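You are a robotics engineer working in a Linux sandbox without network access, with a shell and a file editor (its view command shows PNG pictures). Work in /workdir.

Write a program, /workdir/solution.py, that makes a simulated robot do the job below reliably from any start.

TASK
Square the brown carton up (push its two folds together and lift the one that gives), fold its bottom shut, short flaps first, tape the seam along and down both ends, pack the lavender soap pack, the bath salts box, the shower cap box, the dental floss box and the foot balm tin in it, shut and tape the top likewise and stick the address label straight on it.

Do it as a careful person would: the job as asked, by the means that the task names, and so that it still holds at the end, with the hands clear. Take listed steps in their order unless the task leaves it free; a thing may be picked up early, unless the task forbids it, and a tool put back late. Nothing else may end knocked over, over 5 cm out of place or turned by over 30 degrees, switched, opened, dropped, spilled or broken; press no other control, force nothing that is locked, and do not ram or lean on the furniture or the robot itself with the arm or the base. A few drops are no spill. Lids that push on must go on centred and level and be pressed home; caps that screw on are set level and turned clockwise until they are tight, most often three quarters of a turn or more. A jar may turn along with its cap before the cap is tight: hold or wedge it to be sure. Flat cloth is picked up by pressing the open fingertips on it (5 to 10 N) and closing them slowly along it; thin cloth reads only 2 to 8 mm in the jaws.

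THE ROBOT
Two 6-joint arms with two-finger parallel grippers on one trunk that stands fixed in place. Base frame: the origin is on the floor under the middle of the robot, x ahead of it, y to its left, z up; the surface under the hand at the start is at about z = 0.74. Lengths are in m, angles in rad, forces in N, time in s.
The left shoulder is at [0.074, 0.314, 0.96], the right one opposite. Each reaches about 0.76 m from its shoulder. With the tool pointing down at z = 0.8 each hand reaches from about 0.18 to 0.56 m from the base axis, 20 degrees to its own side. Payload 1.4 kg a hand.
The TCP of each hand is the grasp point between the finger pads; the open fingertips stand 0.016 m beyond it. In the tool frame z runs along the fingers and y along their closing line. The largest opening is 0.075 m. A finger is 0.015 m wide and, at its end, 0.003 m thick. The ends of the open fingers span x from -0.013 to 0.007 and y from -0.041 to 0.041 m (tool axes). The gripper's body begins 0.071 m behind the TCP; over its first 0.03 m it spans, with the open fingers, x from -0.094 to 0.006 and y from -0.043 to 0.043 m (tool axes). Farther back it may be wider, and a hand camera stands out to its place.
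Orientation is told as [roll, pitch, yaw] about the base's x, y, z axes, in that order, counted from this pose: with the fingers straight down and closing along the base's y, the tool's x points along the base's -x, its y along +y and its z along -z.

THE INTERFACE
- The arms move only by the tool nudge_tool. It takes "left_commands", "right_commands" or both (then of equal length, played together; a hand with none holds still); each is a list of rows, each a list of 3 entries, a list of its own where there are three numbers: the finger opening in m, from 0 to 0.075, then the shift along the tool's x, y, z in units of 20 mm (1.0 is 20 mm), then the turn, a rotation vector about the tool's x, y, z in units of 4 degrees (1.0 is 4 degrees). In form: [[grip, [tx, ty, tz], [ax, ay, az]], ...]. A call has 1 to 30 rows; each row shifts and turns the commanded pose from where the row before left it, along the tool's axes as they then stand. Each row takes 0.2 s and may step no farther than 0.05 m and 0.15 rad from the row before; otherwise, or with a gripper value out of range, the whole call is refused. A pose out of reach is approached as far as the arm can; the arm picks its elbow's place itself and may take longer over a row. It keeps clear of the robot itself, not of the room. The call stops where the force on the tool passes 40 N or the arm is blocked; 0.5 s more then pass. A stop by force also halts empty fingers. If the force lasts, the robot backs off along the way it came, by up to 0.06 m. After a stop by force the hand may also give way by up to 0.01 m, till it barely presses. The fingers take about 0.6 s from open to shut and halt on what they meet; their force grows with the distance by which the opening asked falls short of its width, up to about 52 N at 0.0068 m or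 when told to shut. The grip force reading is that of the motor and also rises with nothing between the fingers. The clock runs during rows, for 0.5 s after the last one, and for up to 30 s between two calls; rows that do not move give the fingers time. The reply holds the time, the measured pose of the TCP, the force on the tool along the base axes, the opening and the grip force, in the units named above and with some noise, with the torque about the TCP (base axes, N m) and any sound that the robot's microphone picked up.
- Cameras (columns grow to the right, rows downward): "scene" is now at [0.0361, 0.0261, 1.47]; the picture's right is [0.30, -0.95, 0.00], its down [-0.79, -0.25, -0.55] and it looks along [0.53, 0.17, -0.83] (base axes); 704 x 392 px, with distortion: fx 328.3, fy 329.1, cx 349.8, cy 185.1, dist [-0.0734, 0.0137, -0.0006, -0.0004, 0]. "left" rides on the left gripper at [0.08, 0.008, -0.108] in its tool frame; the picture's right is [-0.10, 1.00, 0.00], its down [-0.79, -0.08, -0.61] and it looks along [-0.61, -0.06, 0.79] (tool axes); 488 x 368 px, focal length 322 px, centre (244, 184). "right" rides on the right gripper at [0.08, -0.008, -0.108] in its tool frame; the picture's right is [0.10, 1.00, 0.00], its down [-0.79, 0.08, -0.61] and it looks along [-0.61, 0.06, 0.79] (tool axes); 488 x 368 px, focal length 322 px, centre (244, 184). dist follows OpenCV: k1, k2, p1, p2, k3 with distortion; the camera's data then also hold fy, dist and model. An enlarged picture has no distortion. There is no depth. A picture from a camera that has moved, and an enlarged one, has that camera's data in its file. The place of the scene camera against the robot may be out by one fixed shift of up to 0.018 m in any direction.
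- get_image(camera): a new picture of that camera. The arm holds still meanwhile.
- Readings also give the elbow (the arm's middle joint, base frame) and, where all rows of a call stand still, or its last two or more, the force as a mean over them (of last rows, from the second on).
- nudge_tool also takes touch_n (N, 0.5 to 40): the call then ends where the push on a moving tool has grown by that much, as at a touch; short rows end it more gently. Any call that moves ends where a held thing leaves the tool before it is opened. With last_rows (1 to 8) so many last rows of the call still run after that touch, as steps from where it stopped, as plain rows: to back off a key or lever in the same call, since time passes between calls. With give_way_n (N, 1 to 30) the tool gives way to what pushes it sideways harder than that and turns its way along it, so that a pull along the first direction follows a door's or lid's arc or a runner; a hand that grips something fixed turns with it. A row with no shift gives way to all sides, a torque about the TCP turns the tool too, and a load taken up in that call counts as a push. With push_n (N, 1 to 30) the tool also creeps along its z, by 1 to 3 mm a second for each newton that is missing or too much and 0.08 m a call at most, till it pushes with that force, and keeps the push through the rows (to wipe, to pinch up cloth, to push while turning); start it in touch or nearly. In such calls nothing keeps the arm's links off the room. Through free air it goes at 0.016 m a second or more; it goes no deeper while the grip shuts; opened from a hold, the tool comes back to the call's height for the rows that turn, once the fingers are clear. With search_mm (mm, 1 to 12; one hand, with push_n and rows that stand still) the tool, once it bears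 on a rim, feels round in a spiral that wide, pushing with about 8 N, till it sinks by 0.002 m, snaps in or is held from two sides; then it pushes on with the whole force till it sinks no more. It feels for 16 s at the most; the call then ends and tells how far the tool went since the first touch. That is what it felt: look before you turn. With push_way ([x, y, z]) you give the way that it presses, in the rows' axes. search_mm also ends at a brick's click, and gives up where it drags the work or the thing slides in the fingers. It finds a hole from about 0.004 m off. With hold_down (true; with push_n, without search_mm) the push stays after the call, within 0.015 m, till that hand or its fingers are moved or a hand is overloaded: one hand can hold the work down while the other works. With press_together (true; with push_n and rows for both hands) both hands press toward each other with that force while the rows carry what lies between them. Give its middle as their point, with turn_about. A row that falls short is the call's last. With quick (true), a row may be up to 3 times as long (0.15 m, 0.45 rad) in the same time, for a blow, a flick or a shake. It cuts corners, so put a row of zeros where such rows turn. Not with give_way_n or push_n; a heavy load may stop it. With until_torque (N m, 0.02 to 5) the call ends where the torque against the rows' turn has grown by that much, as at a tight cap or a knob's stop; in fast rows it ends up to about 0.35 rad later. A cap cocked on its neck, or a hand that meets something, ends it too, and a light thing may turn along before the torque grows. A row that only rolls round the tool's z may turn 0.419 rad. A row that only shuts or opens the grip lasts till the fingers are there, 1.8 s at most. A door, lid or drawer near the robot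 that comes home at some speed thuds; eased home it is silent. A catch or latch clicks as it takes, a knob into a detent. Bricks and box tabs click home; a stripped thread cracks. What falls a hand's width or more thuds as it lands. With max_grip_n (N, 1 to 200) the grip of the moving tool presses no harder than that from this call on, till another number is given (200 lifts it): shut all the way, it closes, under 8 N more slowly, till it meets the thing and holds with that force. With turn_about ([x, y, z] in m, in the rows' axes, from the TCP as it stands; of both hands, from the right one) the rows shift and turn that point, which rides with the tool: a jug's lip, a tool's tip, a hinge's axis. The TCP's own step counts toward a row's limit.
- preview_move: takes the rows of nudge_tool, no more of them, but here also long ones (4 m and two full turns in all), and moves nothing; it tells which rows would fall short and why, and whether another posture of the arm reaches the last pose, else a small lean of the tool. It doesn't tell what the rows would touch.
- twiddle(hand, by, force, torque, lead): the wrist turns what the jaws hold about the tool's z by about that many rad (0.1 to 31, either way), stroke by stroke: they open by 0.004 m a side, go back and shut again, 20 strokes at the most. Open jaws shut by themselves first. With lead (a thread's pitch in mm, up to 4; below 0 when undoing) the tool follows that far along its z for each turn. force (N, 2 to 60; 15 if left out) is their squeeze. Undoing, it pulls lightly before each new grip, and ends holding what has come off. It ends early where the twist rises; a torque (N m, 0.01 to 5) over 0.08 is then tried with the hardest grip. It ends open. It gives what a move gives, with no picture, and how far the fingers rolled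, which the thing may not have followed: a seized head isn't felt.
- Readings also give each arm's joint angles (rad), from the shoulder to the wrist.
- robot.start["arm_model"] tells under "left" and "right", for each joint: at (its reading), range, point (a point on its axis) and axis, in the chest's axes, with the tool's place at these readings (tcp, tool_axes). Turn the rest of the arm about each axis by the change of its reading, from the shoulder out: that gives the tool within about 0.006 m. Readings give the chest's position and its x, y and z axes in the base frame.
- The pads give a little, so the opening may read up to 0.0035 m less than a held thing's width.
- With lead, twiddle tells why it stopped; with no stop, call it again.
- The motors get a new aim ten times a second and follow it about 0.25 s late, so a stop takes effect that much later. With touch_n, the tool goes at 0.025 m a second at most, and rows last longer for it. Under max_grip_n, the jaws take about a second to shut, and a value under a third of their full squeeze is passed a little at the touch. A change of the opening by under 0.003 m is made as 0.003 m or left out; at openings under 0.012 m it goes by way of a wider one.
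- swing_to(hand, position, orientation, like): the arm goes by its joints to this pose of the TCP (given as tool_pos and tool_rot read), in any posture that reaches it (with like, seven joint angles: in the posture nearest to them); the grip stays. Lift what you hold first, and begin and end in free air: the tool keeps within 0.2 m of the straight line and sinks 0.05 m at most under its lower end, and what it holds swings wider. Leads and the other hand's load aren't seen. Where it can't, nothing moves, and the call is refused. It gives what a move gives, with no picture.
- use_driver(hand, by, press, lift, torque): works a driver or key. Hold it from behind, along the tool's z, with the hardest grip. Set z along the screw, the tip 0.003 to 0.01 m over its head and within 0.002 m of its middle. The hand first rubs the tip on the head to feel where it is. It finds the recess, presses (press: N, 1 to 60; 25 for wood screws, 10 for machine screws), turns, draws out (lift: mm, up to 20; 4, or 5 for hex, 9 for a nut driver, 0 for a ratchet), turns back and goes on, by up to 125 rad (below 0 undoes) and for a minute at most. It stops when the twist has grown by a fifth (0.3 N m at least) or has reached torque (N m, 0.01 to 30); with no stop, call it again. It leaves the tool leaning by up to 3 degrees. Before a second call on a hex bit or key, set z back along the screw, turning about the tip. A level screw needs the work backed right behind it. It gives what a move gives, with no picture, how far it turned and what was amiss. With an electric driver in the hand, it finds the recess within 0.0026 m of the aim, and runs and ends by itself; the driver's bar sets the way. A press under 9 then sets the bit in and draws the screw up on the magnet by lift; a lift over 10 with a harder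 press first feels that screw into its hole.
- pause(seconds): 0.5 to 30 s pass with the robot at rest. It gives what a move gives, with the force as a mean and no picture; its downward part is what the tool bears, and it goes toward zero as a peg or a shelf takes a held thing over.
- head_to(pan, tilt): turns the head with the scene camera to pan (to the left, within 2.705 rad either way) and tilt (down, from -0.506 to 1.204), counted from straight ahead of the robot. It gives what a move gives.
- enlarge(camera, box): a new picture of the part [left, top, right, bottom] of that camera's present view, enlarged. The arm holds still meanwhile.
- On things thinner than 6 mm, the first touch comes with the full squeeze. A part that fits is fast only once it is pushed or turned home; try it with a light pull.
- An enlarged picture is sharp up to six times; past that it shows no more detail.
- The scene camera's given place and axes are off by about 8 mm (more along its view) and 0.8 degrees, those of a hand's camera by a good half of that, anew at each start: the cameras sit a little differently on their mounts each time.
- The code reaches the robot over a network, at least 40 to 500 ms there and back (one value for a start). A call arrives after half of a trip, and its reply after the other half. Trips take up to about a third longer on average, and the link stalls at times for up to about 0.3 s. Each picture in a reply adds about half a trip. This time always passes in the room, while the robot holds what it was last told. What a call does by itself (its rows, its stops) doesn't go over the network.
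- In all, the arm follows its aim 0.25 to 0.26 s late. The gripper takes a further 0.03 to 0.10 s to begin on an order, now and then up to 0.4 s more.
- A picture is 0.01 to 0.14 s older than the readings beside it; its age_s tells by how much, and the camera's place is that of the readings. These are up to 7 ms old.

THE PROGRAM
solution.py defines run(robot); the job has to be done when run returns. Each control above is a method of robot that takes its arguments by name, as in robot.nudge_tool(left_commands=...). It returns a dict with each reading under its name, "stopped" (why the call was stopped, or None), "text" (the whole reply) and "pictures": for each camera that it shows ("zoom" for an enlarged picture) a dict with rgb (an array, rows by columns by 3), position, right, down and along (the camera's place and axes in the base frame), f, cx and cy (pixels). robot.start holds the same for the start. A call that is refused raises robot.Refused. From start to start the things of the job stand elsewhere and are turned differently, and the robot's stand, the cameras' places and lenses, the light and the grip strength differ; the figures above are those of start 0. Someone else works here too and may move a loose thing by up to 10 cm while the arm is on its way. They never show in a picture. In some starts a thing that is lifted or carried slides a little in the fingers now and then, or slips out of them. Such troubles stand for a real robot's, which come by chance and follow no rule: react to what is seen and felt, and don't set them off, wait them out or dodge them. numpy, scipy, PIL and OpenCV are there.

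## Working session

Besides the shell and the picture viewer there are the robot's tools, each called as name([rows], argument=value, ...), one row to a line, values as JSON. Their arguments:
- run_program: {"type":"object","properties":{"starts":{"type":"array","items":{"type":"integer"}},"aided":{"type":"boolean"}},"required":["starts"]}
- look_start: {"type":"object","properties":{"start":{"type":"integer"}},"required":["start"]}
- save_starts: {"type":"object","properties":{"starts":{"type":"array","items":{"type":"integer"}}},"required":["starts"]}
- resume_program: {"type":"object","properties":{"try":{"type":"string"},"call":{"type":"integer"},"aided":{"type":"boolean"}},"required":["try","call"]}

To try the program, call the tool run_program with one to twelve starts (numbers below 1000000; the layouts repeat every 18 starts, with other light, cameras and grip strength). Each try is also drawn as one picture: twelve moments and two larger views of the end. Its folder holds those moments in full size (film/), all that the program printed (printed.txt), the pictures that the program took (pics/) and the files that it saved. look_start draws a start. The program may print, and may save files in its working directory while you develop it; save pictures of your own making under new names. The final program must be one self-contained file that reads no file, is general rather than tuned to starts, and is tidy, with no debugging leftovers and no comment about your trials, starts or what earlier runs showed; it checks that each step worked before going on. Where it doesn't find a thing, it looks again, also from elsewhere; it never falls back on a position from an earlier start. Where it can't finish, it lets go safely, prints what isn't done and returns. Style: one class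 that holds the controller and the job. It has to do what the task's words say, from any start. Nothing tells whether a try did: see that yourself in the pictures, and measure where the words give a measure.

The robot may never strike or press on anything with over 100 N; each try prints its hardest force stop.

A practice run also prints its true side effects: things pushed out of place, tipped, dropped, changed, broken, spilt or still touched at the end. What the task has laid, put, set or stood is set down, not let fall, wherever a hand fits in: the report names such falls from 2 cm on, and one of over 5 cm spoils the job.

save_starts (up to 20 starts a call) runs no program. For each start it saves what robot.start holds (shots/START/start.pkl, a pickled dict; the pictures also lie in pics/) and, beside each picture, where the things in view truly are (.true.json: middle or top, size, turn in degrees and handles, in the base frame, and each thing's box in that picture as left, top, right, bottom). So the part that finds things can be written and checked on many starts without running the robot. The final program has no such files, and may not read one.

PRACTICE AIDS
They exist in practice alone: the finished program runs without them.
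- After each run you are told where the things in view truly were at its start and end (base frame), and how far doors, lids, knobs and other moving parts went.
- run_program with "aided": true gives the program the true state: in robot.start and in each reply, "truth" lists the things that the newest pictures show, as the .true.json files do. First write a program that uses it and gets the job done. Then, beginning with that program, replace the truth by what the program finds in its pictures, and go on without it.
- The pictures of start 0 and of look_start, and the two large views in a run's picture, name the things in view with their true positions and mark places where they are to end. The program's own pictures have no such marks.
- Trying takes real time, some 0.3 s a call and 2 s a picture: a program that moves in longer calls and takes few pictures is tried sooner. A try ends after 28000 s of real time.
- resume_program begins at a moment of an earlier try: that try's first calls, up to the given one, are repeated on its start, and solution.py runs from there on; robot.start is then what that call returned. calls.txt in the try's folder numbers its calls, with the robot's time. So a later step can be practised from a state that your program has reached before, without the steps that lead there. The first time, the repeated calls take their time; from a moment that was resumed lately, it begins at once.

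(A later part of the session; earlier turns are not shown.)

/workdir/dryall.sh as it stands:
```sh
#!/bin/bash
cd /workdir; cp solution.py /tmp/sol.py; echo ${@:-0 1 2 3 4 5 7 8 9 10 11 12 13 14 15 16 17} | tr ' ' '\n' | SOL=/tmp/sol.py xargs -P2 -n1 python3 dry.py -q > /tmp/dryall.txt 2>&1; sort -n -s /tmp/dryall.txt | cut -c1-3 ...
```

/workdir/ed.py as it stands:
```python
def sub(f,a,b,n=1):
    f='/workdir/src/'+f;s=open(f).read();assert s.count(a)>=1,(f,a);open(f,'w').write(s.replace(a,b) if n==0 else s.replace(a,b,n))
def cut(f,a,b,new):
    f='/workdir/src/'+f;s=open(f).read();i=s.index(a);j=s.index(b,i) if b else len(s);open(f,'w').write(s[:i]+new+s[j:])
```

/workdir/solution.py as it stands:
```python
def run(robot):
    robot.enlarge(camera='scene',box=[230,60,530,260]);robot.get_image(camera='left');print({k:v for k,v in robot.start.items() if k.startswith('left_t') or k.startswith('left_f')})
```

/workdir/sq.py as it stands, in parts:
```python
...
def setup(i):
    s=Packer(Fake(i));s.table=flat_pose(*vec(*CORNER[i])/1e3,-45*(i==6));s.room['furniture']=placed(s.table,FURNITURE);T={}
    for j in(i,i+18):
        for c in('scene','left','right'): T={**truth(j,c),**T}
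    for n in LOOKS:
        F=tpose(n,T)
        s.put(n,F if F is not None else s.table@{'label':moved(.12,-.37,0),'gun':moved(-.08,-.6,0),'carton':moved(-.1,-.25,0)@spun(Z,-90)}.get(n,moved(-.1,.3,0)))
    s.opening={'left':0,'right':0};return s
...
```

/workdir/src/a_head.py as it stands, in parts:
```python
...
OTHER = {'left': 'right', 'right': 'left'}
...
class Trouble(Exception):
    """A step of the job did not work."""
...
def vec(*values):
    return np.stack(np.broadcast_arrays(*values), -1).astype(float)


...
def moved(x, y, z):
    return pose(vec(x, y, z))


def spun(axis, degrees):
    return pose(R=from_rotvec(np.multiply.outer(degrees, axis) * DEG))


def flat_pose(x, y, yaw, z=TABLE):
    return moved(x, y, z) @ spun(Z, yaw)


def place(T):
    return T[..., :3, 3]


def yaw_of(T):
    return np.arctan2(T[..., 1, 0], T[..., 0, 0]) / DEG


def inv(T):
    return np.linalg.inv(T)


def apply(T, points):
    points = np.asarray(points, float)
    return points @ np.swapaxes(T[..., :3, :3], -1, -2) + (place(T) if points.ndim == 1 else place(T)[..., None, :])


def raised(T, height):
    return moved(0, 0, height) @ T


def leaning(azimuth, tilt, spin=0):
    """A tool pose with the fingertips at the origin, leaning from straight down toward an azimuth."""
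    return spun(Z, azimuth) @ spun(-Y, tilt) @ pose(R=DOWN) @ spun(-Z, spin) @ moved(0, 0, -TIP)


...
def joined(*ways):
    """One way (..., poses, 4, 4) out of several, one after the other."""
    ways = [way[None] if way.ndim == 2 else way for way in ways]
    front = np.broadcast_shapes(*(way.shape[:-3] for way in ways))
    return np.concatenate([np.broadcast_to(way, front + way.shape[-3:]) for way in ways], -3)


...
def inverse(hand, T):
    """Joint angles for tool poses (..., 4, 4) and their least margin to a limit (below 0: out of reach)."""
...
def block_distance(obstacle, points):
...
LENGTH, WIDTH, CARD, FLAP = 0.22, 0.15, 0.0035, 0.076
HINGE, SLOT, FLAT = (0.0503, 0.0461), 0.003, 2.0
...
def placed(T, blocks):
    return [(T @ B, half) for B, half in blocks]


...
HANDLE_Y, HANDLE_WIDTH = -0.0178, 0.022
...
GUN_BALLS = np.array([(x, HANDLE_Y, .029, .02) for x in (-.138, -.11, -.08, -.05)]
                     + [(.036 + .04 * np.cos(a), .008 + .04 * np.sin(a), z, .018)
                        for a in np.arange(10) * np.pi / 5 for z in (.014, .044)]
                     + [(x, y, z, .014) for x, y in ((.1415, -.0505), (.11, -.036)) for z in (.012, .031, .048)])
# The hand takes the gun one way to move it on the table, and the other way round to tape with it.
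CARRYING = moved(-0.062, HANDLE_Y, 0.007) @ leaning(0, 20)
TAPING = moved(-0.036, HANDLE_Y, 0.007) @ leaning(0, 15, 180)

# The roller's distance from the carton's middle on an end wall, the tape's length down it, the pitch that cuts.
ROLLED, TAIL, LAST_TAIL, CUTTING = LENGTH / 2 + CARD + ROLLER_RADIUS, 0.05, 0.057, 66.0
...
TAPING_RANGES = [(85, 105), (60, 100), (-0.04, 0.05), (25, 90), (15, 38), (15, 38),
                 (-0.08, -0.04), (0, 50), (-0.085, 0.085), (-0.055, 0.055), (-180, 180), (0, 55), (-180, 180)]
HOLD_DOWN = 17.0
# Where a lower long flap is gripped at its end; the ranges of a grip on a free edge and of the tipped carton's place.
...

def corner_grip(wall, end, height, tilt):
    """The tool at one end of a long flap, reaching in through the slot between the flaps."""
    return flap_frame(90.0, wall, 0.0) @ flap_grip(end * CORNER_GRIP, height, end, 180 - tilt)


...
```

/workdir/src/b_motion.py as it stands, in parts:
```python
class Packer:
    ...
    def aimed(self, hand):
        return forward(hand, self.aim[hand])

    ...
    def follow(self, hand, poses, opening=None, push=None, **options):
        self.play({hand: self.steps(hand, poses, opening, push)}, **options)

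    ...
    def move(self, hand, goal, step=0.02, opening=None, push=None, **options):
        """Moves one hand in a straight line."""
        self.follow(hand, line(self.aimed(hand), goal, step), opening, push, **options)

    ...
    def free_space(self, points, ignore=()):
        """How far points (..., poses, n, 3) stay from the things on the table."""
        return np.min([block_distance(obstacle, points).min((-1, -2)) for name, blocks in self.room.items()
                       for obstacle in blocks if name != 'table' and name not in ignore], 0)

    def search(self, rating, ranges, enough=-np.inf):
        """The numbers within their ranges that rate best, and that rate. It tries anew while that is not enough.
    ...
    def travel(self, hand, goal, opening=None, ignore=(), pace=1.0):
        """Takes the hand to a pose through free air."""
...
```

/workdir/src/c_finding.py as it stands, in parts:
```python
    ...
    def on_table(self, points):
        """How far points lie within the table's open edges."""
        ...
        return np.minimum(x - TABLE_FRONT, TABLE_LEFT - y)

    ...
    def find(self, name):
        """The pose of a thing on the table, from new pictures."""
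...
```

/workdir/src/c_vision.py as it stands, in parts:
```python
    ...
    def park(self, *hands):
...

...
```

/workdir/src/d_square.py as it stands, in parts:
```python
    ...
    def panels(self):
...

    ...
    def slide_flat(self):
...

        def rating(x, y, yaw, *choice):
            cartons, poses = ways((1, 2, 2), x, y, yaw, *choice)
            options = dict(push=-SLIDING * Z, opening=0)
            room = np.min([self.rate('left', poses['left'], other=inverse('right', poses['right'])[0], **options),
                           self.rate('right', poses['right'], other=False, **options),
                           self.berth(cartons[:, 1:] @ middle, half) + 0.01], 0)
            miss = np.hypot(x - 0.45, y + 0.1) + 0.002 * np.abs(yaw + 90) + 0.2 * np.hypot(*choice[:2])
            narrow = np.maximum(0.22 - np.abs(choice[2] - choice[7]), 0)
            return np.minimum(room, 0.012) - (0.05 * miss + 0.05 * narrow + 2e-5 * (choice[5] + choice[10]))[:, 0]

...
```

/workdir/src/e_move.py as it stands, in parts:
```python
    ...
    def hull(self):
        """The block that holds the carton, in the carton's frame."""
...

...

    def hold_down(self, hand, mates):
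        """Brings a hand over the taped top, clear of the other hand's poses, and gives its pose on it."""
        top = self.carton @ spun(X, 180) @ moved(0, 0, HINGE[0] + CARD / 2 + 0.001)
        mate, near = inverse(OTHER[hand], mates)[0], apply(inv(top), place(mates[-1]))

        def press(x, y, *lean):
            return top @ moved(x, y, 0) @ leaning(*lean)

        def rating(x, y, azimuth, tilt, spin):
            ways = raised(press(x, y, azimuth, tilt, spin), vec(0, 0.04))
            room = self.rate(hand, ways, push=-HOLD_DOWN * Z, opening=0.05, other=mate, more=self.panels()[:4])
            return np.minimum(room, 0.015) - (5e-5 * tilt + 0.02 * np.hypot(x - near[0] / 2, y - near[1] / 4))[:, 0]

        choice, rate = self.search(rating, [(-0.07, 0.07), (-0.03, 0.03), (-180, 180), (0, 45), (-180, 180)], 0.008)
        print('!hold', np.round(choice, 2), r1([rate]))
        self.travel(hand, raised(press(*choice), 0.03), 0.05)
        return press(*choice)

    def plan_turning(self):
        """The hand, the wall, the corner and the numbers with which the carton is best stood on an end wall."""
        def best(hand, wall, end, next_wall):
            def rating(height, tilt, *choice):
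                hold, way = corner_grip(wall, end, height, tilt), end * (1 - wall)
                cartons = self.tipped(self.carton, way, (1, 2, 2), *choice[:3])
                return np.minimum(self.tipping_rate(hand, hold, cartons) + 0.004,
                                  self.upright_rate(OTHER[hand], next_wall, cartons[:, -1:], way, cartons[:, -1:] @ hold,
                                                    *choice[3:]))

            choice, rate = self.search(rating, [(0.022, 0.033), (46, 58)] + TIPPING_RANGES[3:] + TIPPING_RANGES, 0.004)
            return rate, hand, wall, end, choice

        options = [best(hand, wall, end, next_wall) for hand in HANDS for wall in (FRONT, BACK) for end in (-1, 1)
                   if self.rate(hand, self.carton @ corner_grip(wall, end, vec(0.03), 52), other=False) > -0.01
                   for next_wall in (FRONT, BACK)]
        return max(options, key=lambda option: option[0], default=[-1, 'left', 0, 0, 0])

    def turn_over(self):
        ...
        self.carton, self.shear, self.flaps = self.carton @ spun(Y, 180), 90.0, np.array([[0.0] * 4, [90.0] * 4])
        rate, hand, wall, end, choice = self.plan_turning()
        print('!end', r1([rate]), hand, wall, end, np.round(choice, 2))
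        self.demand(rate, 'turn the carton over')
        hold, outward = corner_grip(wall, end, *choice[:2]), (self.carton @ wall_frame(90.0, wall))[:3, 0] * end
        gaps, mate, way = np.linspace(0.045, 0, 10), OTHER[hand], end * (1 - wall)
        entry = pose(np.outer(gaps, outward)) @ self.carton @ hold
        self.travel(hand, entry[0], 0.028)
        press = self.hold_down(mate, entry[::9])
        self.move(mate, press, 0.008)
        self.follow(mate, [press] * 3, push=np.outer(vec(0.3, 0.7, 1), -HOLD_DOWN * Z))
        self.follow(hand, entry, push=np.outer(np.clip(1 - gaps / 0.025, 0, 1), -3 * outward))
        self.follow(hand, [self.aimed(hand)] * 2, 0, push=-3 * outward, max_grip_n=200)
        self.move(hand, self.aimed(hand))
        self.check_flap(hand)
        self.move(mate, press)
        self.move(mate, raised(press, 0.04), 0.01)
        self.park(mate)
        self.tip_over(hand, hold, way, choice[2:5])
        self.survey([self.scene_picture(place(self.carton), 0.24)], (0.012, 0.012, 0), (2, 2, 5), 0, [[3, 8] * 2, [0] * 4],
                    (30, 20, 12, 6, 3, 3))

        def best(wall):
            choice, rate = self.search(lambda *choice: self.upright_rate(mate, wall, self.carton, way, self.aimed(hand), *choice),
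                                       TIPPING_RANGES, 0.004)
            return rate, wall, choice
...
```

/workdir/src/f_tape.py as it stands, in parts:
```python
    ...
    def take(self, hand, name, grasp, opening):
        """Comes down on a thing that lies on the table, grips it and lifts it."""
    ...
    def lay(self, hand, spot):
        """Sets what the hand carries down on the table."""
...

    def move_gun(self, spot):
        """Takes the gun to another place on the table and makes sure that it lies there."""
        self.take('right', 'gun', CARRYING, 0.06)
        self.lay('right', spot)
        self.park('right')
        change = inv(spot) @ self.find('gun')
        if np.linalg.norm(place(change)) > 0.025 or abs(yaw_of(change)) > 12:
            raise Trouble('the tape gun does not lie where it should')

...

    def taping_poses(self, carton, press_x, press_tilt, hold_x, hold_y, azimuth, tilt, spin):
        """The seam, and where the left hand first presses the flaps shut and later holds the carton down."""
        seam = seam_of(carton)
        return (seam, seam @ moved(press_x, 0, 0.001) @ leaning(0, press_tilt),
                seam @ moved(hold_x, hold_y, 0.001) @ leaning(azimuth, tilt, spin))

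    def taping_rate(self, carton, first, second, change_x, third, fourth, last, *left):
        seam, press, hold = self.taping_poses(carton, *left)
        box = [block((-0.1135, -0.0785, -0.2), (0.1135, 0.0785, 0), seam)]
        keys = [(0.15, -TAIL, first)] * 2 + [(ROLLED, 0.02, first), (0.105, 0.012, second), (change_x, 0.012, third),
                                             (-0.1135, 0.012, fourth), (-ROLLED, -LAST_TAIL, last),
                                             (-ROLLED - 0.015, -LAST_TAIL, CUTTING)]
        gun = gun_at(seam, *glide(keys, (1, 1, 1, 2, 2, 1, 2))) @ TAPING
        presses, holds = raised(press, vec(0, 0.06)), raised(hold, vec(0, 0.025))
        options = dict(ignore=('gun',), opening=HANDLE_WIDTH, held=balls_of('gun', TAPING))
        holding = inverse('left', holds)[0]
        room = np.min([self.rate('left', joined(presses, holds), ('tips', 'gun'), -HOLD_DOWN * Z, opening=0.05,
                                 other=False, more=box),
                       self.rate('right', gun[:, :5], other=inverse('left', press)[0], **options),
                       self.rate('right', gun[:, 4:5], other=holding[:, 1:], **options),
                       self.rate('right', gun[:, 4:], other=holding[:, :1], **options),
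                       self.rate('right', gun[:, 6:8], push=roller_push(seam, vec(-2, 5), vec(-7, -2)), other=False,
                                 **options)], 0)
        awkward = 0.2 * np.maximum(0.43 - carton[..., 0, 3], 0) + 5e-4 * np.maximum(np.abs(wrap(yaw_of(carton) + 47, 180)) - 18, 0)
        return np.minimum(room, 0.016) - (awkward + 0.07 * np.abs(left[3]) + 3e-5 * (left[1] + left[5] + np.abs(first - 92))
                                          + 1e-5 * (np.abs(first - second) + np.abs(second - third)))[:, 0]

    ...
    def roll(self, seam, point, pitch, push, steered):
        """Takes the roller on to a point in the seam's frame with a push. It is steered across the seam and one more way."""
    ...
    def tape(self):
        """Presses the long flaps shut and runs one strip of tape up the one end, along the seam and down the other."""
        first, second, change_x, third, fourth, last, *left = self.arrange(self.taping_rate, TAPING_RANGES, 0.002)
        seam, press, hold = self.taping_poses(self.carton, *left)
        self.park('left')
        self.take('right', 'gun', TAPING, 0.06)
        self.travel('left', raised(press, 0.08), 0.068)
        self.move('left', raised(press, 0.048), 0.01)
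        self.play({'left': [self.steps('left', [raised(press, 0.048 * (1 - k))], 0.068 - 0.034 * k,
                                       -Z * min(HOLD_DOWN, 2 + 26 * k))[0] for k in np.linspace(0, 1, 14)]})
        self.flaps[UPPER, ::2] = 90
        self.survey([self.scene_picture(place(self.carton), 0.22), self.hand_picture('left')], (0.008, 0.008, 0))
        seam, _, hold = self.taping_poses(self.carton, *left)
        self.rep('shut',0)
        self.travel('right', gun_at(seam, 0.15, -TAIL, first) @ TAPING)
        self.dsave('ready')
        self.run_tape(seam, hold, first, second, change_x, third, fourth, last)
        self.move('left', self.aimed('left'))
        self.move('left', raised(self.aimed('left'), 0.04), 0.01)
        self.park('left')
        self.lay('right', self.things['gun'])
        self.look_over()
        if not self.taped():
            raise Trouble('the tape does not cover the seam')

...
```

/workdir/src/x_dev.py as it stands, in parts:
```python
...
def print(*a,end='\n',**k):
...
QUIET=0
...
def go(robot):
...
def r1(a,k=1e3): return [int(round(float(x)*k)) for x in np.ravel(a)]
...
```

View /workdir/v/a.png

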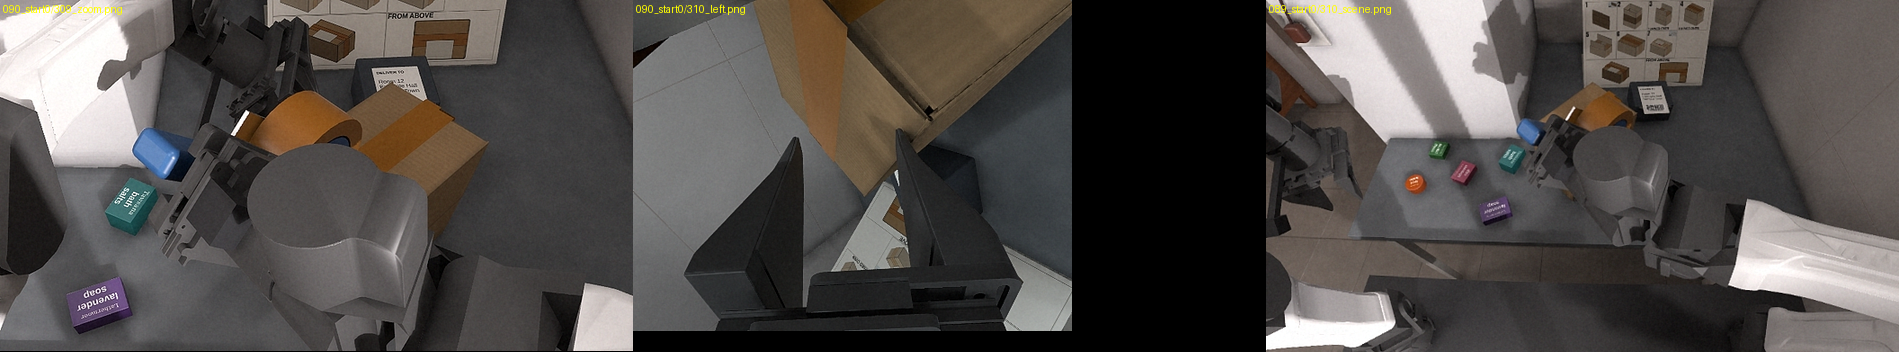

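```bash
cd /workdir && python3 - <<'E'
import sys;sys.path.insert(0,'/workdir')
from ed import *
sub('a_head.py','HOLD_DOWN = 17.0','SHUTTING, HOLD_DOWN, HOLD_OPENING = 17.0, 13.0, 0.04')
sub('a_head.py','(-0.085, 0.085), (-0.055, 0.055), (-180','(-0.082, 0.082), (-0.05, 0.05), (-180')
sub('a_head.py','def corner_grip','''def pressing(surface, x, y, *lean):
    """The half open tool with its lower fingertip on a level surface."""
    T = leaning(*lean)
    return surface @ moved(x, y, 0.001 + HOLD_OPENING / 2 * np.abs(T[..., 2, 1])) @ T


def lifted(T):
    return raised(T @ moved(0, 0, -0.018), 0.012)


def corner_grip''')
sub('f_tape.py','''        return (seam, seam @ moved(press_x, 0, 0.001) @ leaning(0, press_tilt),
                seam @ moved(hold_x, hold_y, 0.001) @ leaning(azimuth, tilt, spin))
''','''        return seam, pressing(seam, press_x, 0, 0, press_tilt), pressing(seam, hold_x, hold_y, azimuth, tilt, spin)
''')
sub('f_tape.py','raised(hold, vec(0, 0.025))','joined(hold, lifted(hold))')
sub('f_tape.py','-HOLD_DOWN * Z, opening=0.05,','-SHUTTING * Z, opening=0.05,')
sub('f_tape.py','min(HOLD_DOWN, 2','min(SHUTTING, 2')
sub('f_tape.py','''        self.move('left', self.aimed('left'))
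        self.move('left', raised(self.aimed('left'), 0.04), 0.01)
''','''        self.ease_off('left')
''')
sub('f_tape.py','''        self.move('left', self.aimed('left'))
        self.move('left', raised(self.aimed('left'), 0.025), 0.008)
        self.travel('left', raised(hold, 0.025), 0.05)
        self.move('left', hold, 0.008)
        self.follow('left', [hold] * 3, push=np.outer(vec(0.3, 0.7, 1), -HOLD_DOWN * Z))
''','''        self.ease_off('left')
        self.travel('left', lifted(hold), HOLD_OPENING)
        self.press_on('left', hold)
''')
cut('e_move.py','    def hold_down','    def plan_turning','''    def press_on(self, hand, hold):
        self.move(hand, hold, 0.008)
        self.follow(hand, [hold] * 3, push=np.outer(vec(0.3, 0.7, 1), -HOLD_DOWN * Z))

    def ease_off(self, hand):
        """Ends a push and draws the fingers off along their own length, so that the card does not come along."""
        hold = self.aimed(hand)
        self.follow(hand, [hold, hold] + list(hold @ moved(0, 0, vec(-0.005, -0.011, -0.018))) + [lifted(hold)])

    def hold_down(self, hand, mates):
        """Presses a hand on the taped top, clear of the other hand's poses."""
        top = self.carton @ spun(X, 180) @ moved(0, 0, HINGE[0] + CARD / 2)
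        mate, near = inverse(OTHER[hand], mates)[0], apply(inv(top), place(mates[-1]))

        def rating(x, y, azimuth, tilt, spin):
            hold = pressing(top, x, y, azimuth, tilt, spin)
            room = self.rate(hand, joined(hold, lifted(hold)), push=-HOLD_DOWN * Z, opening=HOLD_OPENING, other=mate,
                             more=self.panels()[:4])
            return np.minimum(room, 0.015) - (5e-5 * tilt + 0.02 * np.hypot(x - near[0] / 2, y - near[1] / 4))[:, 0]

        choice, rate = self.search(rating, [(-0.07, 0.07), (-0.03, 0.03), (-180, 180), (0, 45), (-180, 180)], 0.008)
        print('!hold', np.round(choice, 2), r1([rate]))
        self.travel(hand, lifted(pressing(top, *choice)), HOLD_OPENING)
        self.press_on(hand, pressing(top, *choice))

''')
sub('e_move.py','''        press = self.hold_down(mate, entry[::9])
        self.move(mate, press, 0.008)
        self.follow(mate, [press] * 3, push=np.outer(vec(0.3, 0.7, 1), -HOLD_DOWN * Z))
''','''        self.hold_down(mate, entry[::9])
''')
sub('e_move.py','''        self.move(mate, press)
        self.move(mate, raised(press, 0.04), 0.01)
''','''        self.ease_off(mate)
''')
# adaptable carrying grasp
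sub('a_head.py','''CARRYING = moved(-0.062, HANDLE_Y, 0.007) @ leaning(0, 20)
''','')
sub('a_head.py','# The hand takes the gun one way to move it on the table, and the other way round to tape with it.','# To tape with the gun, the hand takes it with the camera over the roll.')
sub('a_head.py','def corner_grip','''def carrying(along, tilt):
    """A grasp for moving the gun on the table, with the camera over the handle."""
    return moved(along, HANDLE_Y, 0.007) @ leaning(0, tilt)


def corner_grip''')
cut('f_tape.py','    def move_gun','    def taping_poses','''    def carrying_rate(self, spot, along, tilt):
        ways = joined(*(raised(T @ carrying(along, tilt), vec(0, 0.08)) for T in (self.things['gun'], spot)))
        room = self.rate('right', ways, ('tips', 'gun'), opening=0.06, other=False)
        return np.minimum(room, 0.018) - (0.1 * np.abs(along + 0.062) + 1e-4 * np.abs(tilt - 20))[:, 0]

    def move_gun(self, spot):
        """Takes the gun to another place on the table and makes sure that it lies there."""
        choice, rate = self.search(lambda *choice: self.carrying_rate(spot, *choice), CARRYING_RANGES)
        print('!carry', np.round(choice, 3), r1([rate]))
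        self.take('right', 'gun', carrying(*choice), 0.06)
        self.lay('right', spot)
        self.park('right')
        change = inv(spot) @ self.find('gun')
        if np.linalg.norm(place(change)) > 0.025 or abs(yaw_of(change)) > 12:
            raise Trouble('the tape gun does not lie where it should')

    def turning_place(self):
        """A free place where the gun can be laid down with the one grasp and taken with the other."""
        def rating(x, y, yaw, *choice):
            spot = flat_pose(x, y, yaw)
            points = apply(spot, GUN_BALLS[:, :3])
            room = np.min([self.rate('right', raised(spot @ TAPING, vec(0, 0.08)), ('tips', 'gun'), opening=0.06, other=False),
                           self.free_space(points, ('gun',)) - 0.02, self.on_table(points).min((-1, -2)) - 0.02,
                           block_distance(self.hull_on_table(), points).min((-1, -2)) - 0.02], 0)
            return np.minimum(room, 0.018) + self.carrying_rate(spot, *choice) - 0.05 * points[..., 1].max((-1, -2))

        choice, rate = self.search(rating, [(0.25, 0.65), (-0.7, -0.25), (-130, 130)] + CARRYING_RANGES, 0.05)
        print('!park', np.round(choice, 3), r1([rate]))
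        return flat_pose(*choice[:3])

''')
sub('f_tape.py','self.hull_on_table()','carton')
sub('f_tape.py','''        def rating(x, y, yaw, *choice):
            spot''','''        carton, = placed(self.carton, [self.hull()])

        def rating(x, y, yaw, *choice):
            spot''')
sub('a_head.py','TAPING = moved(-0.036, HANDLE_Y, 0.007) @ leaning(0, 15, 180)\n','TAPING = moved(-0.036, HANDLE_Y, 0.007) @ leaning(0, 15, 180)\nCARRYING_RANGES = [(-0.09, -0.055), (10, 45)]\n')
E
cat > e.py <<'E'
TRIES=2;QUIET=2
def run(robot): s=go(robot)
E
./mk.sh e.py; ./dryall.sh 4 3; grep -h 'park\|carry\|label\|?' /tmp/dry/[34].txt | cut -c1-200; python3 - <<'E'
import sys;sys.path.insert(0,'/workdir')
from sq import *
for i in range(18):
    s=setup(i);print(i,*[(r1(s.things[n][:2,3]),round(yaw_of(s.things[n]))) for n in('gun','label')])
E
```

```text
look_round:45 s.put(n,F)
put:937 self.room[name] = placed(T, SHAPES[name])
KeyError('handle')
look_round:45 s.put(n,F)
put:937 self.room[name] = placed(T, SHAPES[name])
KeyError('handle')
3 calls 2 cpu 0 drags 0 gaps 0 work:2134 step(*arguments)
4 calls 2 cpu 0 drags 0 gaps 0 work:2134 step(*arguments)Traceback (most recent call last):
  File "<stdin>", line 4, in <module>
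  File "/workdir/sq.py", line 40, in setup
    s.put(n,F if F is not None else s.table@{'label':moved(.12,-.37,0),'gun':moved(-.08,-.6,0),'carton':moved(-.1,-.25,0)@spun(Z,-90)}.get(n,moved(-.1,.3,0)))
    ~~~~~^^^^^^^^^^^^^^^^^^^^^^^^^^^^^^^^^^^^^^^^^^^^^^^^^^^^^^^^^^^^^^^^^^^^^^^^^^^^^^^^^^^^^^^^^^^^^^^^^^^^^^^^^^^^^^^^^^^^^^^^^^^^^^^^^^^^^^^^^^^^^^^^^^^^^
  File "<string>", line 937, in put
KeyError: 'handle'
```

```bash
cd /workdir && ls && wc -l src/*.py && cat mk.sh e.py dryall.sh && grep -n "for n in LOOKS\|in LOOKS" *.py src/*.py
```

```text
__pycache__
an.py
cal.py
cal2.py
dev.py
dry.py
dryall.sh
e.py
e2.py
ed.py
g.py
lay
lg.sh
lib.py
m1.py
m2.py
mk.sh
mont.py
ov.py
pf.py
pics
plan.py
plot.py
pv.py
runs
s1.py
s10.py
s2.py
s3.py
s4.py
s5.py
s6.py
s7.py
s8.py
s9.py
shots
show.sh
solution.py
sq.py
src
src_old
start0
t.py
top.py
v
vis.py
   590 src/a_head.py
   263 src/b_motion.py
   161 src/c_finding.py
   186 src/c_vision.py
   236 src/d_square.py
    93 src/e_fold.py
   215 src/e_move.py
   195 src/f_tape.py
    68 src/g_pack.py
    87 src/h_label.py
    49 src/w_job.py
    84 src/x_dev.py
  2227 total
#!/bin/bash
# mk.sh e.py [run tag]  : with run+tag embeds that saved state and prints the call to resume from
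cd /workdir; cat src/[a-w]_*.py src/x_dev.py "$1" > solution.py
if [ -n "$2" ]; then python3 - "$2" "$3" <<'PY'
import sys,glob,base64,pickle,re
d=glob.glob('/workdir/runs/'+sys.argv[1]+'*')[0];f=glob.glob(d+'/**/'+sys.argv[2]+'.pkl',recursive=True)[0];b=open(f,'rb').read()
open('/workdir/solution.py','a').write('\nSTATE=%r\n'%base64.b64encode(b))
c=pickle.loads(b)['_clock'];print(d,c,[l.strip()[:70] for l in open(d+'/calls.txt') if 'pause' in l and any(abs(float(x)-c)<.8 for x in re.findall(r'\d+\.\d+',l))])
PY
fi
python3 -m py_compile solution.py
TRIES=2;QUIET=2
def run(robot): s=go(robot)
#!/bin/bash
cd /workdir; cp solution.py /tmp/sol.py; echo ${@:-0 1 2 3 4 5 7 8 9 10 11 12 13 14 15 16 17} | tr ' ' '\n' | SOL=/tmp/sol.py xargs -P2 -n1 python3 dry.py -q > /tmp/dryall.txt 2>&1; sort -n -s /tmp/dryall.txt | cut -c1-330
dry.py:41:        for n in LOOKS:
s10.py:14:    for n in LOOKS:
sq.py:38:    for n in LOOKS:
```

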